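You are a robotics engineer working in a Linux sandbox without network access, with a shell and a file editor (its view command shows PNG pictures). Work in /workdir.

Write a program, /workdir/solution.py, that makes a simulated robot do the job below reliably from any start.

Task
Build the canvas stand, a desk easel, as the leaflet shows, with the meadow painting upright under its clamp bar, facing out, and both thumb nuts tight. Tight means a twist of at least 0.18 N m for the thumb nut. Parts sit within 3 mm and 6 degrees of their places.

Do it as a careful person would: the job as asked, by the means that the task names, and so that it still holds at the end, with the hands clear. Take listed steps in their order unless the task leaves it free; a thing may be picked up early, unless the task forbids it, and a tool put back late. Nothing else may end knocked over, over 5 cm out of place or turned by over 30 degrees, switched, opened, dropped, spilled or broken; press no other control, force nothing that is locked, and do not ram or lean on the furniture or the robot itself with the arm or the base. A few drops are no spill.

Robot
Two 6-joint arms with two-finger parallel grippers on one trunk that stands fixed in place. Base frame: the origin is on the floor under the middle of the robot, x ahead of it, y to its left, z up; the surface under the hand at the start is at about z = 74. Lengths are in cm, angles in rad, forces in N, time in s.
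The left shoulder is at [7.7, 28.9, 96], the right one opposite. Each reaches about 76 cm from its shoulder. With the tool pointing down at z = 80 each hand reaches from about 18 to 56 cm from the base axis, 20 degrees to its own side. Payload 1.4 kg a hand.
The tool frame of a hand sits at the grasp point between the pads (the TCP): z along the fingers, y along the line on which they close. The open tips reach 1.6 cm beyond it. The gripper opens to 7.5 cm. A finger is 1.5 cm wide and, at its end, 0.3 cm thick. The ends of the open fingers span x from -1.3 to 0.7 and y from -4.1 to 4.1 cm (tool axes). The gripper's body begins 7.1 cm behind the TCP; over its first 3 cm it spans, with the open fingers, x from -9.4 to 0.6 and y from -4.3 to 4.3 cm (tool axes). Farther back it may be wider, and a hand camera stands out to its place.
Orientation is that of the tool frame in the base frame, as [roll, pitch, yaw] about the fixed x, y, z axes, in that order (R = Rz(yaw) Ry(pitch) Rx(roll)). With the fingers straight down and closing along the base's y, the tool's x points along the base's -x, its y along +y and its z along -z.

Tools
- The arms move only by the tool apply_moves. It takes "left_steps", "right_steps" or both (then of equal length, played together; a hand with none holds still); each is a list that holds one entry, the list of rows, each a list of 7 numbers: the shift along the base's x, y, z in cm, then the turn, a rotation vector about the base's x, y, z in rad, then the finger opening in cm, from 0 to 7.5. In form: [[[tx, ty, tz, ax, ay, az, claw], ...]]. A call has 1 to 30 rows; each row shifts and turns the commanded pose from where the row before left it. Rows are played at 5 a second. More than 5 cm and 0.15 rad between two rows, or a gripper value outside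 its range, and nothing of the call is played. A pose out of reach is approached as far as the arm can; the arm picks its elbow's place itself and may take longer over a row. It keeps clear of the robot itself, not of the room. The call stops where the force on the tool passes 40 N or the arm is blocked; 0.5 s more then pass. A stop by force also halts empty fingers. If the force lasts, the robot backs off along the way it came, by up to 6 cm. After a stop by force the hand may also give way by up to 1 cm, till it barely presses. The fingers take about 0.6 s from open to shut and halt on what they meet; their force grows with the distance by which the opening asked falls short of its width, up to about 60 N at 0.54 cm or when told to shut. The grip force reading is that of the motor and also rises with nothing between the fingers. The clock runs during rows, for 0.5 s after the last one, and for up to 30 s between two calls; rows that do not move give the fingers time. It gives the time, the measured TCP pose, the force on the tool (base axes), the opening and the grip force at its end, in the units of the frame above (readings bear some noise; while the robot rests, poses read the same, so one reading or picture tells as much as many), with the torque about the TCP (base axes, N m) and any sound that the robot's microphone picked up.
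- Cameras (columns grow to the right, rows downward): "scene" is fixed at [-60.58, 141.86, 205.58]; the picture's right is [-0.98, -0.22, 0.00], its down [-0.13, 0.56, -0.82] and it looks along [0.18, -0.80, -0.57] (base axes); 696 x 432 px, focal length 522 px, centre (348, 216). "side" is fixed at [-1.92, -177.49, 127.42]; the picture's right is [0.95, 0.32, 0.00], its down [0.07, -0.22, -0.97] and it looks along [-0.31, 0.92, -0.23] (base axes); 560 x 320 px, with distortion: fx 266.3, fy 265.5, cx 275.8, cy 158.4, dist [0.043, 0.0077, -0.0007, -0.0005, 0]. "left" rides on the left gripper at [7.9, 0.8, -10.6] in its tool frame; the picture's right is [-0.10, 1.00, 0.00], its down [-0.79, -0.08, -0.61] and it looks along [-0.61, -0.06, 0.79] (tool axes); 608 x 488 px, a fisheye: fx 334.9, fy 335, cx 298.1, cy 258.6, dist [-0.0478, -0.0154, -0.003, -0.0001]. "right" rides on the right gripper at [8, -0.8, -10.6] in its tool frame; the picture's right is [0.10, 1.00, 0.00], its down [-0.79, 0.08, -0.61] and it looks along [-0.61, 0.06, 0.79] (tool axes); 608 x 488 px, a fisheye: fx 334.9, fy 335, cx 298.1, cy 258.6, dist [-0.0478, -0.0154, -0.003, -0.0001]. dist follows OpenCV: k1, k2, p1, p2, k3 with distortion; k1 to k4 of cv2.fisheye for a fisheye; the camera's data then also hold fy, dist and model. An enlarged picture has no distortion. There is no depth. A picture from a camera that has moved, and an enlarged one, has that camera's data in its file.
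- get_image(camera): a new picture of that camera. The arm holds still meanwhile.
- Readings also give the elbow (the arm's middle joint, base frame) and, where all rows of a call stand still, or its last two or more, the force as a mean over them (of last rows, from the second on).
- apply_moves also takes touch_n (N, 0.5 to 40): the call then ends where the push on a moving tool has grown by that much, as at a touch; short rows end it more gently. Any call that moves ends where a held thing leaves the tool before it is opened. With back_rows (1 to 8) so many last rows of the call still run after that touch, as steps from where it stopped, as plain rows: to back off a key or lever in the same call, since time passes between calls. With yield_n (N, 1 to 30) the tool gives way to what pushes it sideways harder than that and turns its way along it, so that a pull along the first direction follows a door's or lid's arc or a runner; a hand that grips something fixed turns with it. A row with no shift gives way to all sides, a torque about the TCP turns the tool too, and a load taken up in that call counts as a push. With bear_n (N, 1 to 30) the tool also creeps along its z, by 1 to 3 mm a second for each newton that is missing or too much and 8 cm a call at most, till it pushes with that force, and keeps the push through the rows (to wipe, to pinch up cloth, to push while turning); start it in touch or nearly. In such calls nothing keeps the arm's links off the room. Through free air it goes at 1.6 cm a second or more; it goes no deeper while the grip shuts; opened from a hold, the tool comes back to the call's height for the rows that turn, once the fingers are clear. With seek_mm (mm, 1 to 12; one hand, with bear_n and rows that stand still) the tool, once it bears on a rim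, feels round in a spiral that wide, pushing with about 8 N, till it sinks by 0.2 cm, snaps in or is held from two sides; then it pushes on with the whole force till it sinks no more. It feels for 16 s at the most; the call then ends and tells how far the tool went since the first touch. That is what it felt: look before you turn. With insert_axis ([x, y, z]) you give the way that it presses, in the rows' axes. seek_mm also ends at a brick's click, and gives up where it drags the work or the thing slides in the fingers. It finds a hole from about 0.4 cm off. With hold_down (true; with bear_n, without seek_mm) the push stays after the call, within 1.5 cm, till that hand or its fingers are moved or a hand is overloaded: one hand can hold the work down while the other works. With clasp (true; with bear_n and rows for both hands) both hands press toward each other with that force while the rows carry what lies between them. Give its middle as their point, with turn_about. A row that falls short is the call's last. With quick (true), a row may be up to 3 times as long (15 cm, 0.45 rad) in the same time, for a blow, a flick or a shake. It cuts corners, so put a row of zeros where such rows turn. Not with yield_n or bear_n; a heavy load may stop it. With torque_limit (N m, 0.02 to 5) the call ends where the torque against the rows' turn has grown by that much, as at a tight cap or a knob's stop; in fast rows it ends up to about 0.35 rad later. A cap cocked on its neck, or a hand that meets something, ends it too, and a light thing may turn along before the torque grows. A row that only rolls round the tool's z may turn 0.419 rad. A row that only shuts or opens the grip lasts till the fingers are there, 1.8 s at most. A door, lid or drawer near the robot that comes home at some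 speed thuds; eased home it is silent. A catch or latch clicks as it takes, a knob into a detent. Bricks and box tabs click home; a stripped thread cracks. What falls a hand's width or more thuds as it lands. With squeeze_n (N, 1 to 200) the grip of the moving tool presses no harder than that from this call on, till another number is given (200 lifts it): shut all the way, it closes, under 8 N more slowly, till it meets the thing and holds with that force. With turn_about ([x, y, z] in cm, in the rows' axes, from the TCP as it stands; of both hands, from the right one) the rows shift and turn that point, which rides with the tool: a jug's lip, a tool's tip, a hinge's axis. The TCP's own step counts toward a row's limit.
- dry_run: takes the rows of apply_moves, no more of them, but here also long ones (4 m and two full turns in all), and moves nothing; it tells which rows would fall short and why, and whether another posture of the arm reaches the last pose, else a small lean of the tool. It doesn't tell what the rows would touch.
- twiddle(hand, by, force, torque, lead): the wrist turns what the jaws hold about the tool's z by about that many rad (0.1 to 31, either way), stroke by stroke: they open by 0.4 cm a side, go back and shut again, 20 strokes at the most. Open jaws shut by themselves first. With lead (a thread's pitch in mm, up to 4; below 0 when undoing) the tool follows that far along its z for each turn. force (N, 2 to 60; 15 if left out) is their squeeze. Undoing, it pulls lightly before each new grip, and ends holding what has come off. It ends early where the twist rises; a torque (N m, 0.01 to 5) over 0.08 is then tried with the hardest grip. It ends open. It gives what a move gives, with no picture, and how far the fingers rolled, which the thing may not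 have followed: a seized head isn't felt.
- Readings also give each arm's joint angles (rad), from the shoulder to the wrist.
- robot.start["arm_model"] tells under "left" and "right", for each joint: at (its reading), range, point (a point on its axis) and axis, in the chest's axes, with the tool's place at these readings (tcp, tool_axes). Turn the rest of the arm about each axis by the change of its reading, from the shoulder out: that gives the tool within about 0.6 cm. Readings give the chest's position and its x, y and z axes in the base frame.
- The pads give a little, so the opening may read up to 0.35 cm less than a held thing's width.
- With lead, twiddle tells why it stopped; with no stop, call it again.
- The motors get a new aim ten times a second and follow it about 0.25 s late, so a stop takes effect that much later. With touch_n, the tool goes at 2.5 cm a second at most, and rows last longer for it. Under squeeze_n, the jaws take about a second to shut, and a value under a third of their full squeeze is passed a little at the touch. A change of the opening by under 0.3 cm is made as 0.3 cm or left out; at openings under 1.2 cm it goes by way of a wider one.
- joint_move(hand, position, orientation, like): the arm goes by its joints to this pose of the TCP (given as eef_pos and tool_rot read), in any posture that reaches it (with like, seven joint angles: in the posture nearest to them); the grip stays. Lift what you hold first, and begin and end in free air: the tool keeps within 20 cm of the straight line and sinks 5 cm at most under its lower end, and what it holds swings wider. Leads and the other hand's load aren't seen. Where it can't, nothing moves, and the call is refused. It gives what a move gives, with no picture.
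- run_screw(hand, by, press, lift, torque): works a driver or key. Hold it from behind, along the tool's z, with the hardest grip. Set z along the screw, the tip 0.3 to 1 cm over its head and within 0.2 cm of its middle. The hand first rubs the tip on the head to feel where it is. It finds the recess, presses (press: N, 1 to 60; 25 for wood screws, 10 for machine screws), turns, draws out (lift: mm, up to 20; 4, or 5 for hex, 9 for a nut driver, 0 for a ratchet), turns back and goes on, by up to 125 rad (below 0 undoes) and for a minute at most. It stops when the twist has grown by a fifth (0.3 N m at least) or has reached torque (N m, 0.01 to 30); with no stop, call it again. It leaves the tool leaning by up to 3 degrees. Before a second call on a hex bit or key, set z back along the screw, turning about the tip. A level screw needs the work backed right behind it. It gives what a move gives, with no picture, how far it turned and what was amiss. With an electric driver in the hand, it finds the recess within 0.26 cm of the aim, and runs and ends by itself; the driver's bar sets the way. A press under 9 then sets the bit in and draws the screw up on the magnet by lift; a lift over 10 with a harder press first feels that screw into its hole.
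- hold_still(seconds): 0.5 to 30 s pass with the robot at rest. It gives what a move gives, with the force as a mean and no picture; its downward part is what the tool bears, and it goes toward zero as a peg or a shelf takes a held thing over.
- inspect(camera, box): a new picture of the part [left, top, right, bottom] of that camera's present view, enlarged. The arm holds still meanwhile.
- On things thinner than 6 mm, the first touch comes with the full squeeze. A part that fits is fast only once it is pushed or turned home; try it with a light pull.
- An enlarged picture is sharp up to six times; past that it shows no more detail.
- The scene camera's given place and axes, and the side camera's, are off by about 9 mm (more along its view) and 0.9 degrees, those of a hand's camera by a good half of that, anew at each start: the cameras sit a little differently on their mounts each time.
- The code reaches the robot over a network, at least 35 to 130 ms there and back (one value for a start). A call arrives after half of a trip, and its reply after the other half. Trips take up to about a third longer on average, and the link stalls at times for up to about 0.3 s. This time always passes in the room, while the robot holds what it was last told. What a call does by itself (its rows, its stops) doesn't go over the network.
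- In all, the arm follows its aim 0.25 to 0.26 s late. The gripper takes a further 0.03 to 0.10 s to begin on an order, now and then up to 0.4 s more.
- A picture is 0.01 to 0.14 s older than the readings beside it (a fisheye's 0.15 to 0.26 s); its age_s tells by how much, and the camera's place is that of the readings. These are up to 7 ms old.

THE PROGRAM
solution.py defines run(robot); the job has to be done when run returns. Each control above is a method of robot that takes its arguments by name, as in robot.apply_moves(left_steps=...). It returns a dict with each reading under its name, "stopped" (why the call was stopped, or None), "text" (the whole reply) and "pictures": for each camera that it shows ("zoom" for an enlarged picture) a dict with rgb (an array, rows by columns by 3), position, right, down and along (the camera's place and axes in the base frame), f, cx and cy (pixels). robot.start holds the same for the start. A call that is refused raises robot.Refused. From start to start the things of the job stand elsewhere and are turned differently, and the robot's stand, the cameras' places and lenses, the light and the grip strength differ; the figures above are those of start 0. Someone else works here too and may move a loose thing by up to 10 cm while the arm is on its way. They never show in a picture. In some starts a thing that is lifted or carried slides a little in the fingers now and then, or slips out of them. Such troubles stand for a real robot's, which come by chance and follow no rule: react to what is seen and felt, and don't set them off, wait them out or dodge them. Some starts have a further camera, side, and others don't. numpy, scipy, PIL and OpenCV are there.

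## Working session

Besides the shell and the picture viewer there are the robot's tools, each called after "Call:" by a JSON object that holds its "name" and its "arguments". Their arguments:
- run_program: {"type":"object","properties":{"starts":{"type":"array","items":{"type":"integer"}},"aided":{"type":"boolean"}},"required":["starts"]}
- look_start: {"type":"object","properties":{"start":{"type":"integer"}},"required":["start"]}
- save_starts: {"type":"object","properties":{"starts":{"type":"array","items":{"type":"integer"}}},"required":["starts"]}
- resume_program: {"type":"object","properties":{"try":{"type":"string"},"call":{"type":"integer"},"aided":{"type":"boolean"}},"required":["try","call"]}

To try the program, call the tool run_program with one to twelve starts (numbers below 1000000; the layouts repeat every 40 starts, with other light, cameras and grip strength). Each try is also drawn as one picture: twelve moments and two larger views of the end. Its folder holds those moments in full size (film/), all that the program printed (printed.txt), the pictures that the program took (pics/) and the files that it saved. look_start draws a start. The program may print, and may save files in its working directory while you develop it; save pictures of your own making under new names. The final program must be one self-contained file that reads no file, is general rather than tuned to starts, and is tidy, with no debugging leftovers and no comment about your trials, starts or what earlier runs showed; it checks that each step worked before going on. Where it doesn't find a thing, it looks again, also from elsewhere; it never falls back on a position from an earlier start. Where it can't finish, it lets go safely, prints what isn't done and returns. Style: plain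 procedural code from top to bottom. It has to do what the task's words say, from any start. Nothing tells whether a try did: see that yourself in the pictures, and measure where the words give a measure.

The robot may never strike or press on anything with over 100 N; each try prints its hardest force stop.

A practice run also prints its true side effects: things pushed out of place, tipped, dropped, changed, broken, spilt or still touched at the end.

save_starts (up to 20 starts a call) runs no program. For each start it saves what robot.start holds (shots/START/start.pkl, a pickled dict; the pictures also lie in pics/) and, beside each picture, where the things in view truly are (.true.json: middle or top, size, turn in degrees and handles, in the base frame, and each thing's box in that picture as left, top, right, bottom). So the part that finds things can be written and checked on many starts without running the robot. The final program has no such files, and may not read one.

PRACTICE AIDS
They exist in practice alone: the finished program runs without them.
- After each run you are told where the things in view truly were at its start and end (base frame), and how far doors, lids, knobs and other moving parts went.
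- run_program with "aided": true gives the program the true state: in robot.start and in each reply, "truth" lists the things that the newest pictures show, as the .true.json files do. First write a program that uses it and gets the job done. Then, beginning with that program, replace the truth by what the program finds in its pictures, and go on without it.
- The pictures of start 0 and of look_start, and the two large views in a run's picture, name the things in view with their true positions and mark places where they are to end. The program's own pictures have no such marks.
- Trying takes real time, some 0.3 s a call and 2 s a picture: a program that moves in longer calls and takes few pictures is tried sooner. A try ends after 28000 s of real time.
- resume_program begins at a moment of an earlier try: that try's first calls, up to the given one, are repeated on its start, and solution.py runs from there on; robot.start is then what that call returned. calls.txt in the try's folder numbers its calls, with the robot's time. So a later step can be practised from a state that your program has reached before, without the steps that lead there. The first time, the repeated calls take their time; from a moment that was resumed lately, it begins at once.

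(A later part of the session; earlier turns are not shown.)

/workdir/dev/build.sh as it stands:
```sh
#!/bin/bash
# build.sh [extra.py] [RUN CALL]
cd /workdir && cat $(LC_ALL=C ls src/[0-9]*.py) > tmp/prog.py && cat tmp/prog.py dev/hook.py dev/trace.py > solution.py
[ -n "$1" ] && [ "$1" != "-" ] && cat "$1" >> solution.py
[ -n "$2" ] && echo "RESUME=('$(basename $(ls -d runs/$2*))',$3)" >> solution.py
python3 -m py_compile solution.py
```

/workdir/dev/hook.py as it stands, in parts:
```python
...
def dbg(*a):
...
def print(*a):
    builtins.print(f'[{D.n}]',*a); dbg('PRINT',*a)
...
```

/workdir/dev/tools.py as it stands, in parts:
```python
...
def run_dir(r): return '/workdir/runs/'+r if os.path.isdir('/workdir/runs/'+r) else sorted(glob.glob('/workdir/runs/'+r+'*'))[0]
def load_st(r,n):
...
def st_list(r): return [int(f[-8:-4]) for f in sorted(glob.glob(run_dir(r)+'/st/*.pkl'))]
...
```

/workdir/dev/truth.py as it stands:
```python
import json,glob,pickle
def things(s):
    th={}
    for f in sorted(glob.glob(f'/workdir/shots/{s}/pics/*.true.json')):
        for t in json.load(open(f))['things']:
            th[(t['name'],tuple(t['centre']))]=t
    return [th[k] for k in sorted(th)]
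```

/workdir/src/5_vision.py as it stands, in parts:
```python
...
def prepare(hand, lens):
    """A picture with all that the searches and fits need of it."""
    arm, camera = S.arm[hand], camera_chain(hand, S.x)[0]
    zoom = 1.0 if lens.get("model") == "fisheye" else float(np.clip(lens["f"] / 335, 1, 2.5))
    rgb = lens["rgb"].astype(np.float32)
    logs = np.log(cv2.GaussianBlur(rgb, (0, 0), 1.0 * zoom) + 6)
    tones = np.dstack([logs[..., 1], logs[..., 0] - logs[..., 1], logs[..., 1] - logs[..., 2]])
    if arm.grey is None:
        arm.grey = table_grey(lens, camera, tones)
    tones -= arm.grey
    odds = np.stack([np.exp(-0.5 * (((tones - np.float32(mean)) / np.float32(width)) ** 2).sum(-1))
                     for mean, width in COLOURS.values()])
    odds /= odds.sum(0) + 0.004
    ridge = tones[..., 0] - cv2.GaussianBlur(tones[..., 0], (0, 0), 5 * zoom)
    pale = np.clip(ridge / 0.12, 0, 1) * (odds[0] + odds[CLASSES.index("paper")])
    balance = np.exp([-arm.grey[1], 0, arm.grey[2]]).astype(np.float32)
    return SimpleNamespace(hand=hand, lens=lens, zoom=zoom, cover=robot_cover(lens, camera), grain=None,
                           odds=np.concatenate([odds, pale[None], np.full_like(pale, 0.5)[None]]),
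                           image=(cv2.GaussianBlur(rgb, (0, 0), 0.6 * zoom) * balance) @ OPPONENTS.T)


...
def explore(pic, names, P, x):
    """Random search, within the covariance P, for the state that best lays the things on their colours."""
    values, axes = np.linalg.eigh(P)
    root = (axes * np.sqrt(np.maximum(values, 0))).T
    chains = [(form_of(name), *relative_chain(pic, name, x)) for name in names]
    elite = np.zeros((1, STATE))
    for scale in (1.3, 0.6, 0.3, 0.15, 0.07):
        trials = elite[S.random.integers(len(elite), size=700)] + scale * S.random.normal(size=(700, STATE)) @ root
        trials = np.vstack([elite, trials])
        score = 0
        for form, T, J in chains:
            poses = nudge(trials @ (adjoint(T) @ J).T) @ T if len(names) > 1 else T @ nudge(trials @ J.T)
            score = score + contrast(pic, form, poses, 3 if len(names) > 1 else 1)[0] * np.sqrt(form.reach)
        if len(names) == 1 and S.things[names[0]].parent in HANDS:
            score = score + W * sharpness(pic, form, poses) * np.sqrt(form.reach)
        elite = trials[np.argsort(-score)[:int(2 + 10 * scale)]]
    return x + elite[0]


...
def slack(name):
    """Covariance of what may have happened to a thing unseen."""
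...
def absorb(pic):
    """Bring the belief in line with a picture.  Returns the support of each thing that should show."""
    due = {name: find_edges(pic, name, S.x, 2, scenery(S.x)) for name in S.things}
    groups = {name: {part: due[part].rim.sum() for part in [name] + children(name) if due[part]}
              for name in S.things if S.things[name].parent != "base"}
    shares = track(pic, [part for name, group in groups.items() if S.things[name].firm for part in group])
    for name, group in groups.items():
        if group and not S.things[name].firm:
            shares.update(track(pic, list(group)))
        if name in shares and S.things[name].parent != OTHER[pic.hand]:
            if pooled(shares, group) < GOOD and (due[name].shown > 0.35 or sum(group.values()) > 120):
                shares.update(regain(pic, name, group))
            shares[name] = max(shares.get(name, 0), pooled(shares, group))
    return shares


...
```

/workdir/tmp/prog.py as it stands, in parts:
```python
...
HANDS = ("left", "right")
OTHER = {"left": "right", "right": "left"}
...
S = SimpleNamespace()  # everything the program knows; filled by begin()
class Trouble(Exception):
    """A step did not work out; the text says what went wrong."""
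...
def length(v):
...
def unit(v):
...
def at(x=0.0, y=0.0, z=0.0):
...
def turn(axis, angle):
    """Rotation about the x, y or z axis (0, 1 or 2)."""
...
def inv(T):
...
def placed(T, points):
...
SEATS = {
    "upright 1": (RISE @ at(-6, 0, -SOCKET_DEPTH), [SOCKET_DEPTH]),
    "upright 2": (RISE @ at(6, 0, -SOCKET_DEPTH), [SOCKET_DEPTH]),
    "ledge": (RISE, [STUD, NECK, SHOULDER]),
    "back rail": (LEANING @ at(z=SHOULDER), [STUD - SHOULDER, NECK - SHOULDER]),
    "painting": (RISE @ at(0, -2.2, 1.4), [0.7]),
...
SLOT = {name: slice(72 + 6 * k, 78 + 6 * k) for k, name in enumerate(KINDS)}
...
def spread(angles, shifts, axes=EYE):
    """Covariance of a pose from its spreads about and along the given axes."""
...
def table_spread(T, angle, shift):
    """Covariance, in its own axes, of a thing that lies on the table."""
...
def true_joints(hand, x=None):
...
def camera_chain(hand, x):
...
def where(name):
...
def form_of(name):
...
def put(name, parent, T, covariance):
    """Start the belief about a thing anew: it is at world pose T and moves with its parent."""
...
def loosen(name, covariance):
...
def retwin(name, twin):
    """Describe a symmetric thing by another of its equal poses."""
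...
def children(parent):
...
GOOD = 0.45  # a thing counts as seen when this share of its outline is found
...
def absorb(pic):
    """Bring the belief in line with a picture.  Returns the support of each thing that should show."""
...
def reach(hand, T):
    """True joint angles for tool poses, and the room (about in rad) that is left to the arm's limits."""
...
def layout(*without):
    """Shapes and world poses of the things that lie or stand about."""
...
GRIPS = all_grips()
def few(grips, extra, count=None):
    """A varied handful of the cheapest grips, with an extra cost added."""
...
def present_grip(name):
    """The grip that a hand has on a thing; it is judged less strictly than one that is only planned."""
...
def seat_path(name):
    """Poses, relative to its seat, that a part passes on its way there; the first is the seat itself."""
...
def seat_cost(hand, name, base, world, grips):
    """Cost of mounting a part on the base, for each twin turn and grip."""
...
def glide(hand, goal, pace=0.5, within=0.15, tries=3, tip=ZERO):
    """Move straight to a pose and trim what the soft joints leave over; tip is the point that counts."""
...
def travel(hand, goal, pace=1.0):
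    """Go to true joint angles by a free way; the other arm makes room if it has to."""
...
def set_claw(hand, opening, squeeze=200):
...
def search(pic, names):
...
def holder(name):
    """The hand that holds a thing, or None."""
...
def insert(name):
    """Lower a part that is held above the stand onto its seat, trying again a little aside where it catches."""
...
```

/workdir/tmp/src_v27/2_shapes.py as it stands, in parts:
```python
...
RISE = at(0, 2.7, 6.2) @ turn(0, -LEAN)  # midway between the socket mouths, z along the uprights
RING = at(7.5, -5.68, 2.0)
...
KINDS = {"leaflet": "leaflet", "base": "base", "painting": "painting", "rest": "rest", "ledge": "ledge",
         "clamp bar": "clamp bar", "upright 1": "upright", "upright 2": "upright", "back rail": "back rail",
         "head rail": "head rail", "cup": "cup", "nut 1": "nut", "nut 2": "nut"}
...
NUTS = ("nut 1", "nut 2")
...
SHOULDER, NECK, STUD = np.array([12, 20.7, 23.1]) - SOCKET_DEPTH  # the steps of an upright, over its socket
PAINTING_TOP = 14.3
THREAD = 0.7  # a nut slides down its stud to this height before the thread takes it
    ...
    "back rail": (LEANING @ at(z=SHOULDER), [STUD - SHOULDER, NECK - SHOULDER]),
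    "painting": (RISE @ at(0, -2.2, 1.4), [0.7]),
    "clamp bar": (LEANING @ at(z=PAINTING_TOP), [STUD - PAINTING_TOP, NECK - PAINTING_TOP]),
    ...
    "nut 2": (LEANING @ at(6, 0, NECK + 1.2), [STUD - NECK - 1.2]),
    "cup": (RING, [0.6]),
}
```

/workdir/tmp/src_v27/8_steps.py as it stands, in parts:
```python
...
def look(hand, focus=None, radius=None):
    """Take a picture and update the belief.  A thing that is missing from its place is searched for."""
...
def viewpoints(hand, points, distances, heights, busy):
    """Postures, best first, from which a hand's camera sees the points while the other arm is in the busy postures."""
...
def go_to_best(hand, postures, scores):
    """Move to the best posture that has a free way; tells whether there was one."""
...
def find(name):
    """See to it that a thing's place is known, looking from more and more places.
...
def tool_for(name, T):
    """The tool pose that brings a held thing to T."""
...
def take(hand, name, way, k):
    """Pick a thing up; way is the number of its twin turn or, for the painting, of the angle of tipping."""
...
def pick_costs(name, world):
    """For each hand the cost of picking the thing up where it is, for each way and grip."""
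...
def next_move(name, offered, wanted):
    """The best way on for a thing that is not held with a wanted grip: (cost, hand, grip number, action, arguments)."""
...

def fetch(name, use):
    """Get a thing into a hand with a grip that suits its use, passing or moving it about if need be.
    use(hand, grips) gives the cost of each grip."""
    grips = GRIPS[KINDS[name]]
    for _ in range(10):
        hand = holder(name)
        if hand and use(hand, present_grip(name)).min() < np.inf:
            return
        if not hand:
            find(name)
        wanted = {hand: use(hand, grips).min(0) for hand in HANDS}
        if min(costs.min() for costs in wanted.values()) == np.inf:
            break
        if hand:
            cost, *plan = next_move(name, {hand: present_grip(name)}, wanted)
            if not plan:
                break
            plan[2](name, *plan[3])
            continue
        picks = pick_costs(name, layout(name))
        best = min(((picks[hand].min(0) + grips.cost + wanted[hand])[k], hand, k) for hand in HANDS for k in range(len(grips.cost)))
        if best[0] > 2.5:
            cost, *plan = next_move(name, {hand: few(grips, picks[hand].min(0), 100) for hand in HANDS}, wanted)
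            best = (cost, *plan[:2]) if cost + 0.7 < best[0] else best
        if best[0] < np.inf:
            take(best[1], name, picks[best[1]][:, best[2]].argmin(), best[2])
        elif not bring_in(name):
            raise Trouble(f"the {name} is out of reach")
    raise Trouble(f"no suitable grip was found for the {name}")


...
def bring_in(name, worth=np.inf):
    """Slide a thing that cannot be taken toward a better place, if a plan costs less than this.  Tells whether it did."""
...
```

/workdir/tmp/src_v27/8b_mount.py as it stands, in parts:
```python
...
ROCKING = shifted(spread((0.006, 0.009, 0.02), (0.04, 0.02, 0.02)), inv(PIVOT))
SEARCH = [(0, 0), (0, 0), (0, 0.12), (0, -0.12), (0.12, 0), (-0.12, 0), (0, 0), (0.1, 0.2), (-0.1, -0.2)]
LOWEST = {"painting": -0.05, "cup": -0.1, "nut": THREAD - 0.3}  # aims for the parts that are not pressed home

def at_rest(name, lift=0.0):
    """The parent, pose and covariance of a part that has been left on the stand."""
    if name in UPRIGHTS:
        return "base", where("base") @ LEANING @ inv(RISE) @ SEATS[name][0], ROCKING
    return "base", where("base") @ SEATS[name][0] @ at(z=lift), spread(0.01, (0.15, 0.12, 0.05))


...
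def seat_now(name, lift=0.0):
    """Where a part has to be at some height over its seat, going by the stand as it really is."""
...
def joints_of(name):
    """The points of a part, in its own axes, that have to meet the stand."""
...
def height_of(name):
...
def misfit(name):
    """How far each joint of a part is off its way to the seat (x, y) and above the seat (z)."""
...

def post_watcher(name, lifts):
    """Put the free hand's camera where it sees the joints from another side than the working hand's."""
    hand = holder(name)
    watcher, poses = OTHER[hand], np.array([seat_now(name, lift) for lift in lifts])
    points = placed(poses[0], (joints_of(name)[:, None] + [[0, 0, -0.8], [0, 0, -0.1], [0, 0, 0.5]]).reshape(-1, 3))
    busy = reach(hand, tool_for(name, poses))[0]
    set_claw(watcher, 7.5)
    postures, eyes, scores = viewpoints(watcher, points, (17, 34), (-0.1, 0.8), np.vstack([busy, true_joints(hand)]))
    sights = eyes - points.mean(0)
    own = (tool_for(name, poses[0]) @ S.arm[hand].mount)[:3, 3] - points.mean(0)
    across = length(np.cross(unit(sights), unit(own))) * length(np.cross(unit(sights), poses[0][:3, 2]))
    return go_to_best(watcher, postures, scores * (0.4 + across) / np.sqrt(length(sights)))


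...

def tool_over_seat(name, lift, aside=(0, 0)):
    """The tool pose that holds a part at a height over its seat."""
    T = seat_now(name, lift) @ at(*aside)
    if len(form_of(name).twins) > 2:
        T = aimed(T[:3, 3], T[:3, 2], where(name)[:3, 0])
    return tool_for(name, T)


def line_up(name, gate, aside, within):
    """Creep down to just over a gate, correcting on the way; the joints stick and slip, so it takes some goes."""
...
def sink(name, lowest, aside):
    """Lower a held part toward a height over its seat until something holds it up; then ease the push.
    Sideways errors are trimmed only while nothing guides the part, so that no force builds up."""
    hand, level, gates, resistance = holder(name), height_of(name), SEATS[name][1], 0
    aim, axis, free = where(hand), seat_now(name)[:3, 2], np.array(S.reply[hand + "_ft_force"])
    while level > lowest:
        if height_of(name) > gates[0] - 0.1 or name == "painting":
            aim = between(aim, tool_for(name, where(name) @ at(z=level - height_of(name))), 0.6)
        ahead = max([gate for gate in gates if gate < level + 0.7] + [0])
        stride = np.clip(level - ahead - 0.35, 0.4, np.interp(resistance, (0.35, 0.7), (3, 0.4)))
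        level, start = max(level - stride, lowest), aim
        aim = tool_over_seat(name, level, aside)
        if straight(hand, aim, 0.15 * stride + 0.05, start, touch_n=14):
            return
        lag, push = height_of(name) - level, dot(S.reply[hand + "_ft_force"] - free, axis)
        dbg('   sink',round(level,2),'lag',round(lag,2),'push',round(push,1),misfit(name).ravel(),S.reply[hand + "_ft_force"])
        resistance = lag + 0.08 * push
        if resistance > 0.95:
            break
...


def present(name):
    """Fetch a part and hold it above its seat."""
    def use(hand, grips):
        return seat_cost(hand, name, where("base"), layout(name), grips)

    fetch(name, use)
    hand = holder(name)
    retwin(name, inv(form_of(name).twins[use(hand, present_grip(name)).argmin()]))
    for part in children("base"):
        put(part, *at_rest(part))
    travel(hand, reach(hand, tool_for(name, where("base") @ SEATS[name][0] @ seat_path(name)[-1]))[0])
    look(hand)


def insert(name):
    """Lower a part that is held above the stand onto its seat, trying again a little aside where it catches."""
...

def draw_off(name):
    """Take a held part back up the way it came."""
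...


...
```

```bash
cd /workdir; cat dev/tools.py; cat dev/fin.py; cat dev/sim*.py | head -150
```

```text
import sys,pickle,time,os
sys.path.insert(0,'/workdir/tmp'); sys.path.insert(0,'/workdir/dev')
import prog as G
from prog import *
from truth import things
from mont import mont
np.set_printoptions(precision=3,suppress=True,linewidth=200)
TN={'easel base':'base','easel upright':'upright','easel ledge':'ledge','back rail':'back rail','clamp bar':'clamp bar','head rail':'head rail','thumb nut':'nut','small brush cup':'cup','poppy meadow painting':'painting','canvas rest':'rest','leaflet':'leaflet'}
def true_pose(t):
    k=TN[t['name']]; f=SHAPES[k]; c=t['centre']; R=turn(2,np.radians(t['yaw']))
    if k=='leaflet': return at(c[0],c[1],74)@R
    if k=='painting': return at(c[0],c[1],74.8)@R
    if k=='upright': return at(c[0],c[1],74.6)@R@turn(0,-PI/2)@at(z=-11.55)
    return at(c[0],c[1],0)@R@f.lies[0]
def truth_poses(s):
    out={}
    for t in things(s):
        k=TN[t['name']]; n=k if k in KINDS else (k+' 1' if k+' 1' not in out else k+' 2')
        out[n]=true_pose(t)
    return out
def load_start(s):
    return SimpleNamespace(start=pickle.load(open(f'/workdir/shots/{s}/start.pkl','rb')))
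def overlay(pic,names=None,scale=1,x=None,flip=True):
    x=S.x if x is None else x
    im=cv2.resize(pic.lens['rgb'][:,:,::-1],None,fx=scale,fy=scale,interpolation=cv2.INTER_CUBIC)
    sol=scenery(x) if S.things else None
    for n in (names or list(S.things)):
        e=find_edges(pic,n,x,2,sol)
        if e is None: continue
        u=project(pic.lens,placed(relative_chain(pic,n,x)[0],e.points))
        good=(np.abs(e.offset)<1.3)*e.weight*np.clip(e.agree/0.15,0,1)/np.where(e.rim,1,.4)
        for p,g,r in zip((u+.5)*scale-.5,good,e.rim):
            cv2.circle(im,(int(p[0]*16),int(p[1]*16)),int(13*scale**.5),((255,0,255) if r else (255,255,0)) if g>.5 else (0,0,255),-1,cv2.LINE_AA,4)
    return im[::-1,::-1].copy() if flip else im
import glob
def run_dir(r): return '/workdir/runs/'+r if os.path.isdir('/workdir/runs/'+r) else sorted(glob.glob('/workdir/runs/'+r+'*'))[0]
def load_st(r,n):
    h,lens,st,a,k=pickle.load(open(f'{run_dir(r)}/st/{n:04d}.pkl','rb'))
    vars(S).update(st); return prepare(h,lens)
def load_ck(r,n):
    vars(S).update(pickle.load(open(f'{run_dir(r)}/ck_{n}.pkl','rb')))
    S.robot=SimpleNamespace(start=pickle.load(open(f'{run_dir(r)}/start.pkl','rb')))
def st_list(r): return [int(f[-8:-4]) for f in sorted(glob.glob(run_dir(r)+'/st/*.pkl'))]
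def fmt(sh): return ' '.join(f'{n}={v:.2f}' for n,v in sh.items())
def plan_view(title='',k=5):
    im=np.full((int(95*k),int(130*k),3),235,np.uint8)
    px=lambda p:np.stack([(65-p[...,1])*k,(95-p[...,0])*k],-1).astype(np.int32)
    for h in (30,-30):
        for r in (50,60,70): cv2.circle(im,tuple(px(np.array([6,h])).tolist()),r*k,(200,200,200),1)
    cv2.rectangle(im,tuple(px(np.array([17,43])).tolist()),tuple(px(np.array([0,-43])).tolist()),(80,80,80),-1)
    if getattr(S,'site',None) is not None: cv2.polylines(im,[cv2.convexHull(px(placed(S.site,form_of('base').skin)))],True,(0,0,255),1)
    for n in S.things:
        f=form_of(n); c={'leaflet':(255,255,255),'clamp bar':(60,140,60),'ledge':(40,60,120),'head rail':(40,60,120),'painting':(200,150,50),'cup':(180,180,180),'nut':(0,190,220)}.get(KINDS[n],(110,170,210))
        for T,h in zip(where(n)@f.poses,f.half):
            hull=cv2.convexHull(px(placed(T,np.stack(grid(*[(-a,a) for a in h]),-1)))); cv2.fillConvexPoly(im,hull,c); cv2.polylines(im,[hull],True,(0,0,0),1)
    cv2.putText(im,str(title),(5,20),0,0.7,(0,0,0),2); return im
import sys,pickle,re,glob; sys.path.insert(0,'/workdir/dev')
from tools import *
# true offsets from the seats at the end of aided runs
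for r in sorted(glob.glob('/workdir/runs/'+sys.argv[1]+'*')):
    if not os.path.exists(r+'/log.pkl'): continue
    log=pickle.load(open(r+'/log.pkl','rb')); last={}
    for n,name,kw,rep in log:
        for t in (rep.get('truth') or []):
            if t['name'] in TN and 'centre' in t:
                k=TN[t['name']]; last.setdefault(k,[]); 
        cur={}
        for t in (rep.get('truth') or []):
            if t['name'] in TN and 'centre' in t: cur.setdefault(TN[t['name']],[]).append(t)
        for k,v in cur.items():
            if len(v)==(2 if k in('nut','upright') else 1): last[k]=v
    b=last['base'][0]; B=at(*b['centre'][:2],74)@turn(2,np.radians(b['yaw'])); out=[]
    for nm in SEATS:
        if not last.get(KINDS[nm]): continue
        seat=B@SEATS[nm][0]; c=placed(seat,form_of(nm).middle[None])[0]
        d=min((rotated(inv(seat),np.array(t['centre'])-c) for t in last[KINDS[nm]]),key=length)
        out.append(f'{nm[:5]}({d[0]:.2f},{d[1]:.2f},{d[2]:.2f})')
    print(os.path.basename(r),' '.join(out))
# plan-only simulation with true poses
import sys; sys.path.insert(0,'/workdir/dev')
from tools import *
LOG=[]
def setup(s):
    begin(load_start(s)); tp=truth_poses(s)
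    for n,T in tp.items(): put(n,'table',T,np.zeros((6,6)))
    pts=np.vstack([placed(T,form_of(n).skin) for n,T in tp.items()])
    lo=np.minimum(pts.min(0)-1.5,38); hi=pts.max(0)+1.5
    S.grey_votes=((S.floor[:,0]>lo[0])&(S.floor[:,0]<max(hi[0],lo[0]+55))&(S.floor[:,1]>min(lo[1],-57))&(S.floor[:,1]<max(hi[1],57)))*1.0
    return lo[0]
def grab(hand,name,k):
    g=GRIPS[KINDS[name]]; put(name,hand,where(hand)@inv(g.pose[k]),np.zeros((6,6))); S.arm[hand].opening=g.width[k]
def take(hand,name,way,k):
    grab(hand,name,k); LOG.append(f'{hand[0].upper()}:{name}'+(f'~{way}' if name=='painting' and way else ''))
def put_down(name,spot):
    put(name,'table',spot,np.zeros((6,6))); LOG[-1]+='>'
def hand_over(name,T,twin,k):
    grab(OTHER[holder(name)],name,k); LOG[-1]+='^'
def find(name):
    if name not in S.things: raise Trouble('unknown')
def drag(name,*plan):
    put(name,'table',plan[2]@where(name),np.zeros((6,6))); LOG.append(f'{plan[0][0].upper()}:{name}:drag{plan[2][:2,3].round()}t{np.degrees(np.arccos(-plan[1][2,2])):.0f}>')
G.take,G.put_down,G.find,G.hand_over,G.drag=take,put_down,find,hand_over,drag
def sim(s):
    LOG.clear(); t=time.time(); edge=setup(s); bad=[]
    G.back_out=lambda:None; G.print=lambda t:LOG.append(t+'>')
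    try: G.persist(G.place_base)
    except Trouble as e:
        bad.append(f'base: {e}')
        if S.site is None: print(s,bad); return
        put('base','table',S.site,np.zeros((6,6)))
    G.gather()
    for n in SEATS:
        try: G.fetch(n,lambda h,g: seat_cost(h,n,where('base'),layout(n),g))
        except Trouble as e: bad.append(f'{e} {middle_of(n)[:2]}')
        put(n,'base',where('base')@SEATS[n][0],np.zeros((6,6)))
    print(s,f'edge {edge:.0f} site',S.site[:2,3],round(np.degrees(np.arctan2(S.site[1,0],S.site[0,0]))),' '.join(l.replace(' ','') for l in LOG if l[-1] in '>^' or '~' in l),f'{time.time()-t:.0f}s',bad,flush=True)
if __name__=='__main__':
    for s in sys.argv[1:]: sim(int(s))
```

```bash
cd /workdir; python3 - <<'E'
import re,glob,collections
out=collections.defaultdict(list)
for r in sorted(glob.glob('runs/027*')):
    cur=None; last=None; cnt=0
    for l in open(r+'/dbg.txt'):
        m=re.search(r'\] > mount (.*)',l)
        if m: cur=m.group(1).strip(); cnt=0
        if 'after sink' in l:
            last=[float(v) for v in re.findall(r'-?\d+\.\d*',l.split('after sink')[1])]; cnt+=1
        m=re.search(r'\] > let_go (.*?) base',l)
        if m and last: out[cur.split()[0]].append((max(last[2::3]),cnt,last[0],last[1])); 
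for k,v in out.items(): print(k,' '.join(f'{a:.2f}({c})' for a,c,_,_ in v))
print([ (x,y) for _,_,x,y in out['painting']])
E
python3 dev/fin.py 027 | cut -c1-330
```

```text
upright 0.10(6) -0.01(1) 0.05(1) 0.01(1) 0.39(8) 0.03(1) 0.06(1) 0.03(1) 0.09(1) -0.00(1) -0.01(1) 0.04(5) 0.09(1) 0.12(1) 0.07(8) 0.03(2) -0.03(1) 0.04(1) 0.08(1) 0.04(1)
ledge -0.07(2) -0.07(1) -0.00(1) -0.28(11) 0.07(2) 0.27(2) -0.00(3) 0.11(1) 0.04(7) 0.12(1)
back -0.01(2) 0.32(1) -0.07(3) 0.24(3) 0.05(1) 0.05(3) -0.01(1) 0.12(2) 0.06(4) 0.26(1)
painting 0.25(3) 0.11(2) 0.08(2) 0.14(3) 0.04(2) 0.16(1) 0.16(1) 0.12(1) -0.03(2)
clamp 0.02(1) 0.03(1) 0.03(1) 0.08(1) 0.04(1) 0.07(1) 0.06(5) 0.15(8)
head 0.16(1) 0.06(1) 0.33(4) 0.12(1) 0.04(1) 0.14(1) 0.24(2) 0.03(1)
nut 0.69(1) 0.71(1) 0.66(2) 0.64(1) 0.57(1) 0.70(1) 0.72(1) 0.69(6) 0.67(1) 0.70(2) 0.65(1) 0.69(1) 0.70(1) 0.61(2)
cup 0.16(1) 0.17(6) 0.01(1) 0.20(3) 0.17(1) 0.28(1) 0.11(1)
[(-0.13, 0.15), (0.05, 0.06), (0.06, 0.3), (-0.09, 0.04), (0.13, 0.0), (0.11, -0.09), (-0.03, 0.0), (0.01, -0.01), (0.05, -0.03)]
027_start1 uprig(0.04,0.30,0.14) uprig(0.04,0.42,0.16) ledge(-0.02,0.14,0.07) back (0.15,0.04,0.02) paint(0.12,0.44,0.01) clamp(0.15,0.08,0.10) head (0.17,0.13,0.12) nut 1(20.74,-0.89,-24.80) nut 2(8.74,-0.89,-24.80) cup(32.28,-18.59,-2.00)
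027_start14 uprig(-0.00,0.29,0.13) uprig(-0.08,0.43,0.16) ledge(0.04,0.10,0.07) back (-0.02,0.08,0.03) paint(-0.01,0.48,0.02) clamp(-0.02,0.12,0.11) head (-0.03,0.16,0.13) nut 1(-0.01,0.04,0.13) nut 2(-0.09,0.19,0.16) cup(0.04,0.05,0.20)
027_start16 uprig(-0.05,0.33,0.14) uprig(-0.04,0.31,0.14) ledge(-0.04,0.09,0.07) back (-0.03,0.12,0.04) paint(-0.22,0.51,0.03) clamp(-0.04,0.07,0.10) head (0.03,0.17,0.13) nut 1(0.03,0.11,0.15) nut 2(-0.06,0.10,0.14) cup(-0.10,-0.08,0.20)
027_start17 uprig(-9.26,-8.59,-15.04) uprig(-21.26,-8.59,-15.04) ledge(-28.33,-11.62,-8.60) back (19.20,-11.72,-17.17) paint(23.98,13.86,-4.73) clamp(29.79,-12.23,-22.83) head (40.34,-6.66,-24.81) nut 1(-0.71,-21.99,-29.24) nut 2(0.64,-19.99,-28.82) cup(-48.32,-9.81,-2.00)
027_start2 uprig(0.08,0.32,0.14) uprig(0.10,0.45,0.16) ledge(0.07,0.20,0.09) back (0.06,0.14,0.04) paint(-39.12,2.72,-7.50) clamp(-19.85,-14.44,-23.30) head (-13.92,-10.15,-25.55) nut 1(-19.39,1.60,-24.27) nut 2(-31.39,1.60,-24.27) cup(42.67,12.20,-2.00)
027_start21 uprig(0.00,0.33,0.14) uprig(-0.08,0.39,0.15) ledge(0.02,0.14,0.07) back (0.03,0.11,0.03) paint(-0.12,0.44,0.01) clamp(-0.06,0.12,0.11) head (0.01,0.20,0.14) nut 1(-0.03,0.08,0.14) nut 2(-0.11,0.15,0.15) cup(0.12,0.01,0.20)
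027_start3 uprig(0.06,0.41,0.16) uprig(0.07,0.40,0.15) ledge(0.05,0.13,0.07) back (0.06,0.17,0.05) paint(0.23,0.52,0.03) clamp(0.03,0.12,0.11) head (0.14,0.26,0.15) nut 1(0.08,0.17,0.16) nut 2(0.06,0.06,0.13) cup(0.07,-0.07,0.20)
027_start4 uprig(0.09,0.33,0.14) uprig(0.05,0.24,0.13) ledge(0.01,0.10,0.07) back (0.03,0.13,0.04) paint(0.13,0.40,0.01) clamp(-0.01,0.09,0.10) head (0.07,0.18,0.13) nut 1(0.04,0.09,0.14) nut 2(-0.00,-0.00,0.12) cup(0.03,-0.10,0.20)
027_start5 uprig(-0.00,0.32,0.14) uprig(-0.10,0.42,0.16) ledge(-0.00,0.09,0.07) back (-0.00,0.12,0.04) paint(-0.00,0.50,0.02) clamp(-0.00,0.07,0.10) head (-0.00,0.27,0.15) nut 1(-0.00,0.10,0.14) nut 2(-0.10,0.10,0.14) cup(0.10,-0.02,0.20)
027_start6 uprig(0.04,0.31,0.14) uprig(0.05,0.23,0.13) ledge(0.04,0.09,0.07) back (0.04,0.03,0.02) paint(-0.08,0.40,0.01) clamp(-33.87,-32.82,-27.17) head (-51.80,-13.60,-26.27) nut 1(18.73,-2.21,-25.07) nut 2(6.73,-2.21,-25.07) cup(22.98,12.65,-2.00)
027_start7 uprig(0.02,0.36,0.15) uprig(-0.08,0.33,0.14) ledge(0.04,0.13,0.07) back (0.05,0.15,0.04) paint(-0.33,0.46,0.02) clamp(0.00,0.05,0.40) head (0.04,0.28,0.15) nut 1(0.04,0.16,0.16) nut 2(-0.06,0.13,0.15) cup(-0.01,-0.02,0.20)
```

```bash
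cd /workdir; bash dev/build.sh; cat > tmp/f1.py <<'E'
import sys,re; sys.path.insert(0,'/workdir/dev')
from tools import *
for r in sys.argv[1:]:
    L=open(run_dir(r)+'/dbg.txt').read().split('\n')
    a=[int(l[1:5]) for l in L if '> let_go painting base' in l][-1]
    b=[int(l[1:5]) for l in L if '> let_go clamp bar base' in l]; b=b[-1] if b else a+60
    out=[]
    for n in st_list(r):
        if a-25<=n<=b:
            pic=load_st(r,n)
            if 'painting' not in S.things: continue
            held=holder('painting')
            if not held: loosen('painting',spread(0.02,(0.4,0.2,0.05)))
            sh=absorb(pic)
            if sh.get('painting',0)>GOOD:
                T=inv(where('base')@SEATS['painting'][0])@where('painting')
                eye=(inv(where('base'))@camera_chain(pic.hand,S.x)[0])[:3,3]
                out.append(f"{n}{'H' if held else ''}{pic.hand[0]} b{np.degrees(np.arctan2(eye[1],eye[0])):.0f} s{sh['painting']:.2f} x{T[0,3]:.2f} xt{(T@at(z=13))[0,3]:.2f} y{T[1,3]:.2f}")
    print(r,a,' | '.join(out[:16]))
E
python3 tmp/f1.py 027_start7 027_start3 027_start16 027_start14
```

```text
027_start7 372 347Hl b-36 s0.52 x0.18 xt0.24 y0.00 | 348Hr b167 s0.64 x0.12 xt0.24 y0.06 | 356Hl b-37 s0.86 x0.13 xt0.46 y0.16 | 357Hr b167 s0.52 x0.22 xt0.53 y0.06 | 359Hl b-37 s0.93 x-0.70 xt-0.23 y-0.04 | 360Hr b168 s0.59 x-0.67 xt-0.21 y-0.10 | 361Hl b-37 s0.86 x-0.68 xt-0.21 y-0.09 | 362Hl b-37 s0.88 x-0.66 xt-0.19 y-0.08 | 371Hl b-37 s0.91 x0.01 xt-0.07 y0.04 | 372Hr b169 s0.48 x0.05 xt-0.03 y-0.01 | 375r b168 s0.84 x-0.15 xt-0.08 y0.38 | 379r b132 s0.87 x-0.16 xt-0.20 y0.26 | 383r b133 s0.77 x-0.14 xt-0.14 y0.27 | 389r b134 s0.84 x-0.17 xt-0.15 y0.24 | 391r b146 s0.78 x-0.00 xt-0.04 y-0.28 | 395l b-30 s0.95 x-0.02 xt-0.10 y0.07
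027_start3 432 407Hr b28 s0.87 x0.84 xt-0.07 y0.45 | 416Hl b-8 s0.93 x0.18 xt-0.00 y-0.03 | 417Hr b24 s0.93 x0.18 xt0.04 y-0.05 | 419Hl b-8 s0.97 x-0.08 xt-0.03 y-0.07 | 420Hr b24 s0.94 x-0.11 xt-0.07 y-0.08 | 421Hl b-8 s0.93 x-0.11 xt-0.08 y-0.08 | 422Hl b-8 s0.94 x-0.11 xt-0.08 y-0.08 | 431Hl b-8 s0.91 x0.17 xt0.01 y0.03 | 432Hr b23 s0.92 x0.13 xt0.04 y0.01 | 438r b111 s0.92 x0.09 xt0.15 y0.26 | 441r b129 s0.88 x0.13 xt0.22 y0.22 | 444r b131 s0.73 x0.09 xt0.05 y0.29 | 449r b131 s0.85 x0.10 xt0.23 y0.21
027_start16 464 439Hr b161 s0.77 x0.24 xt0.11 y0.24 | 448Hl b12 s0.93 x0.27 xt0.10 y0.03 | 449Hr b162 s0.68 x0.20 xt0.11 y0.02 | 451Hl b12 s0.92 x0.11 xt0.13 y0.01 | 452Hr b161 s0.70 x0.09 xt0.12 y0.03 | 453Hl b12 s0.73 x0.07 xt0.14 y0.03 | 454Hl b12 s0.85 x0.07 xt0.16 y0.03 | 463Hl b12 s0.91 x0.09 xt-0.13 y0.28 | 464Hr b162 s0.69 x0.06 xt-0.09 y0.29 | 467r b161 s0.58 x-0.13 xt-0.17 y-0.00 | 470r b146 s0.85 x0.22 xt0.29 y0.17 | 472r b148 s0.75 x0.26 xt0.28 y0.14 | 477r b148 s0.82 x0.21 xt0.20 y0.18 | 483l b85 s0.75 x-0.11 xt-0.17 y0.30 | 485l b85 s0.79 x-0.07 xt-0.16 y0.26 | 486r b153 s0.80 x-0.09 xt-0.05 y0.26
027_start14 492 468Hl b-21 s0.97 x-0.04 xt-0.04 y0.19 | 469Hr b161 s0.91 x0.00 xt0.01 y0.16 | 477Hl b-21 s0.96 x0.27 xt0.15 y-0.07 | 478Hr b162 s0.91 x0.33 xt0.20 y-0.09 | 480Hl b-21 s0.95 x0.03 xt-0.01 y0.07 | 481Hr b161 s0.91 x0.10 xt0.05 y-0.01 | 482Hl b-21 s0.62 x0.08 xt0.05 y-0.02 | 483Hl b-21 s0.80 x0.06 xt0.03 y-0.04 | 491Hl b-21 s0.93 x0.04 xt-0.01 y0.03 | 492Hr b162 s0.91 x0.05 xt0.03 y0.04 | 498r b46 s0.54 x0.01 xt-0.07 y0.13 | 511r b50 s0.74 x-0.02 xt0.01 y0.13 | 514l b-34 s0.91 x0.16 xt0.13 y0.17 | 516l b-34 s0.91 x0.10 xt0.07 y0.17 | 517r b48 s0.68 x0.02 xt0.01 y0.26 | 532l b-34 s0.88 x0.10 xt0.13 y0.02
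```

```bash
cd /workdir; python3 - <<'E'
import re,glob,collections,numpy as np
out=collections.defaultdict(list)
for r in sorted(glob.glob('runs/027*')):
    cur=None; w=None; hand=None
    for l in open(r+'/dbg.txt'):
        m=re.search(r'\] > mount (.*)',l)
        if m: cur=m.group(1).strip(); w=None
        if '> post_watcher' in l: w='next'
        m=re.search(r'claw (left|right) 7.50',l)
        if m and w=='next': w=m.group(1)
        if '> let_go' in l or 'TROUBLE' in l: w=None
        m=re.search(r'absorb (left|right) (zoom)?(.*)',l)
        if m and w==m.group(1):
            s=re.search(re.escape(cur)+r'=(\d\.\d+)',m.group(3))
            out[cur.split()[0],bool(m.group(2))].append(float(s.group(1)) if s else -1)
for k,v in sorted(out.items()):
    v=np.array(v); print(k,len(v),'absent %.2f low %.2f good %.2f'%((v<0).mean(),((v>=0)&(v<=0.45)).mean(),(v>0.45).mean()))
E
```

```text
('back', False) 42 absent 0.00 low 0.02 good 0.98
('back', True) 14 absent 0.00 low 0.00 good 1.00
('clamp', False) 34 absent 0.00 low 0.03 good 0.97
('clamp', True) 10 absent 0.00 low 0.00 good 1.00
('head', False) 20 absent 0.00 low 0.05 good 0.95
('head', True) 28 absent 0.00 low 0.04 good 0.96
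('ledge', False) 55 absent 0.00 low 0.09 good 0.91
('ledge', True) 30 absent 0.27 low 0.13 good 0.60
('nut', False) 55 absent 0.00 low 0.02 good 0.98
('nut', True) 21 absent 0.00 low 0.10 good 0.90
('painting', False) 195 absent 0.00 low 0.09 good 0.91
('painting', True) 144 absent 0.00 low 0.18 good 0.82
('upright', False) 125 absent 0.00 low 0.05 good 0.95
('upright', True) 30 absent 0.00 low 0.13 good 0.87
```

```bash
cd /workdir; python3 - <<'E'
import re
def sub(f,a,b,c=1):
    s=open(f).read(); assert s.count(a)>=1,(f,a); assert c!=1 or s.count(a)==1,(f,a,s.count(a)); open(f,'w').write(s.replace(a,b))
f='src/5_vision.py'
sub(f,'W=1\n','')
sub(f,'score = score + W * sharpness','score = score + 2 * sharpness')
sub(f,'''    zoom = 1.0 if lens.get("model") == "fisheye" else float(np.clip(lens["f"] / 335, 1, 2.5))
''','''    whole = lens.get("model") == "fisheye"
    zoom = 1.0 if whole else float(np.clip(lens["f"] / 335, 1, 2.5))
''')
sub(f,'lens=lens, zoom=zoom,','lens=lens, whole=whole, zoom=zoom,')
sub(f,'''        if name in shares and S.things[name].parent != OTHER[pic.hand]:
''','''        if name in shares and (S.things[name].parent != OTHER[pic.hand] or (pic.whole and form_of(name).reach > 4)):
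''')
f='src/2_shapes.py'
sub(f,'PAINTING_TOP = 14.3','PAINTING_TOP = 14.4')
sub(f,'"painting": (RISE @ at(0, -2.2, 1.4), [0.7])','"painting": (RISE @ at(0, -2.15, 1.4), [0.7])')
sub(f,'"cup": (RING, [0.6]),','"cup": (RING @ at(z=0.15), [0.45]),')
f='src/8_steps.py'
sub(f,'''def fetch(name, use):
    """Get a thing into a hand with a grip that suits its use, passing or moving it about if need be.
    use(hand, grips) gives the cost of each grip."""
    grips = GRIPS[KINDS[name]]
    for _ in range(10):
        hand = holder(name)
        if hand and use(hand, present_grip(name)).min() < np.inf:
            return
        if not hand:
            find(name)
        wanted = {hand: use(hand, grips).min(0) for hand in HANDS}
        if min(costs.min() for costs in wanted.values()) == np.inf:
            break
        if hand:
            cost, *plan = next_move(name, {hand: present_grip(name)}, wanted)
            if not plan:
                break
            plan[2](name, *plan[3])
            continue
        picks = pick_costs(name, layout(name))
        best = min(((picks[hand].min(0) + grips.cost + wanted[hand])[k], hand, k) for hand in HANDS for k in range(len(grips.cost)))
        if best[0] > 2.5:
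            cost, *plan = next_move(name, {hand: few(grips, picks[hand].min(0), 100) for hand in HANDS}, wanted)
            best = (cost, *plan[:2]) if cost + 0.7 < best[0] else best
        if best[0] < np.inf:
            take(best[1], name, picks[best[1]][:, best[2]].argmin(), best[2])
        elif not bring_in(name):
            raise Trouble(f"the {name} is out of reach")
    raise Trouble(f"no suitable grip was found for the {name}")
''','''def wanted_grips(name, use):
    """For each hand the cost of each grip for a use; use(hand, grips) gives it for each twin turn and grip."""
    wanted = {hand: use(hand, GRIPS[KINDS[name]]).min(0) for hand in HANDS}
    if min(costs.min() for costs in wanted.values()) == np.inf:
        raise Trouble(f"no grip brings the {name} to its place")
    return wanted


def change_grip(name, use):
    """Pass a held thing to the other hand or put it down, as a step toward a grip that suits its use."""
    cost, *plan = next_move(name, {holder(name): present_grip(name)}, wanted_grips(name, use))
    if not plan:
        raise Trouble(f"no other grip was found for the {name}")
    plan[2](name, *plan[3])


def pick_up(name, use):
    """Take a thing with a grip that suits its use or leads to one that does; failing that, slide it nearer."""
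    find(name)
    grips, wanted, picks = GRIPS[KINDS[name]], wanted_grips(name, use), pick_costs(name, layout(name))
    best = min(((picks[hand].min(0) + grips.cost + wanted[hand])[k], hand, k) for hand in HANDS for k in range(len(grips.cost)))
    if best[0] > 2.5:
        cost, *plan = next_move(name, {hand: few(grips, picks[hand].min(0), 100) for hand in HANDS}, wanted)
        best = (cost, *plan[:2]) if cost + 0.7 < best[0] else best
    if best[0] < np.inf:
        take(best[1], name, picks[best[1]][:, best[2]].argmin(), best[2])
    elif not bring_in(name):
        raise Trouble(f"the {name} is out of reach")


def fetch(name, use):
    """Get a thing into a hand with a grip that suits its use."""
    for _ in range(10):
        if not holder(name):
            pick_up(name, use)
        elif use(holder(name), present_grip(name)).min() == np.inf:
            change_grip(name, use)
        else:
            return
    raise Trouble(f"no suitable grip was found for the {name}")
''')
f='src/8b_mount.py'
sub(f,', (0, 0), (0.1, 0.2), (-0.1, -0.2)]',']')
sub(f,'"cup": -0.1,','"cup": -0.25,')
sub(f,'''    return "base", where("base") @ SEATS[name][0] @ at(z=lift), spread''','''    if name == "painting":  # its foot is at the ledge's lip and it leans on the back rail
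        return "base", where("base") @ SEATS[name][0] @ at(0, -0.2, 0.05) @ turn(0, -0.06), spread((0.02, 0.01, 0.01), 0.15)
    return "base", where("base") @ SEATS[name][0] @ at(z=lift), spread''')
s=open(f).read()
a=s.index('def post_watcher'); b=s.index('def tool_over_seat')
s=s[:a]+'''def post_watcher(name, gate, across):
    """Put the free hand's camera where it sees the joints, either across the working hand's line of sight or along it."""
    hand = holder(name)
    watcher, poses = OTHER[hand], np.array([seat_now(name, lift) for lift in (gate + 0.4, gate + 3, gate / 2, 0)])
    points = placed(poses[0], (joints_of(name)[:, None] + [[0, 0, -0.8], [0, 0, -0.1], [0, 0, 0.5]]).reshape(-1, 3))
    busy = reach(hand, tool_for(name, poses))[0]
    set_claw(watcher, 7.5)
    postures, eyes, scores = viewpoints(watcher, points, (17, 34), (-0.1, 0.8), np.vstack([busy, true_joints(hand)]))
    sights, axis = eyes - points.mean(0), poses[0][:3, 2]
    own = unit(np.cross(axis, (tool_for(name, poses[0]) @ S.arm[hand].mount)[:3, 3] - points.mean(0)))
    bearing = np.abs(unit(sights) @ (own if across else np.cross(axis, own)))
    go_to_best(watcher, postures, scores * (0.2 + bearing) / np.sqrt(length(sights)) * S.random.uniform(0.85, 1, len(scores)))


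def watch(name, closely, touched=False):
    """Look at a held part and the stand with both cameras.  Tells whether the watcher made the part out."""
    hand = holder(name)
    loosen(name, slack(name) / (16 if touched else 200))
    if touched:
        S.P[SLOT["base"], SLOT["base"]] += table_spread(where("base"), 0.01, 0.1)
        for part in children("base"):
            put(part, *at_rest(part))
    share = look(OTHER[hand]).shares.get(name, 0)
    look(hand)
    for point in placed(where(name), joints_of(name)) if closely else ():
        look(OTHER[hand], point, 4.5)
    return share > GOOD


'''+s[b:]
a=s.index('def present'); b=s.index('def draw_off')
s=s[:a]+'''def present(name, use):
    """Fetch a part and hold it above its seat."""
    fetch(name, use)
    hand = holder(name)
    retwin(name, inv(form_of(name).twins[use(hand, present_grip(name)).argmin()]))
    for part in children("base"):
        put(part, *at_rest(part))
    travel(hand, reach(hand, tool_for(name, where("base") @ SEATS[name][0] @ seat_path(name)[-1]))[0])
    look(hand)


def approach(name, gate, aside, again):
    """Hold a part over a gate, see from two bearings where it is, and line it up."""
    hand, tight = holder(name), name in ("head rail", *NUTS)
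    post_watcher(name, gate, across=False)
    look(OTHER[hand])
    if glide(hand, tool_over_seat(name, gate + 1.1, aside), 0.3, tries=1) > 1.5:
        raise Trouble(f"the {name} cannot be held over its place")
    watch(name, tight or again, again)
    for _ in range(3):
        post_watcher(name, gate, across=True)
        if watch(name, tight or again):
            break
    line_up(name, gate, aside, 0.08 if tight else 0.14)


def insert(name):
    """Lower a part that is held above the stand onto its seat, trying again a little aside where it catches."""
    hand, gates = holder(name), SEATS[name][1]
    gate, tried = gates[0], []
    while len(tried) < 14 and tried.count(gate) < len(SEARCH):
        aside = SEARCH[tried.count(gate)] if gate else (0, 0)
        if gate:
            approach(name, gate, aside, bool(tried))
        else:
            glide(hand, tool_over_seat(name, height_of(name) + 0.2), 0.2, tries=1)
        tried.append(gate)
        sink(name, LOWEST.get(KINDS[name], -0.5), aside)
        watch(name, name == "head rail", True)
        off, grace = misfit(name), 0.03 * tried.count(gate)
        dbg('   after sink',off.ravel())
        if off[:, 2].max() < (0.95 if name in NUTS else 0.24 + grace) and abs(off[0, 0]) < (0.1 + grace if name == "painting" else 0.6):
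            return
        gate = max([gate for gate in gates if abs(gate - off[:, 2].max()) < 0.5 or name == "painting"] + [0])
        gate = gates[0] if off[:, 2].max() > gates[0] or length(off[:, :2]).max() > 0.8 else gate
    raise Trouble(f"the {name} does not go onto its place")


'''+s[b:]
open(f,'w').write(s)
sub(f,'''    present(name)
    try:
        insert(name)
    except Trouble:
        if holder(name):
            draw_off(name)
            raise
''','''    def use(hand, grips):
        return seat_cost(hand, name, where("base"), layout(name), grips)

    present(name, use)
    try:
        insert(name)
    except Trouble:
        if holder(name):
            S.shunned[holder(name)].append(reach(holder(name), tool_over_seat(name, 0))[0])
            draw_off(name)
            change_grip(name, use)
            raise
''')
sub(f,'''        aim = tool_over_seat(name, level, aside)
''','''        aim = tool_over_seat(name, level, (0, -0.4) if name == "painting" and level < 0.35 else aside)
''')
E
grep -n "at(\*aside)" src/8b_mount.py
```

```text
97:    T = seat_now(name, lift) @ at(*aside)
```

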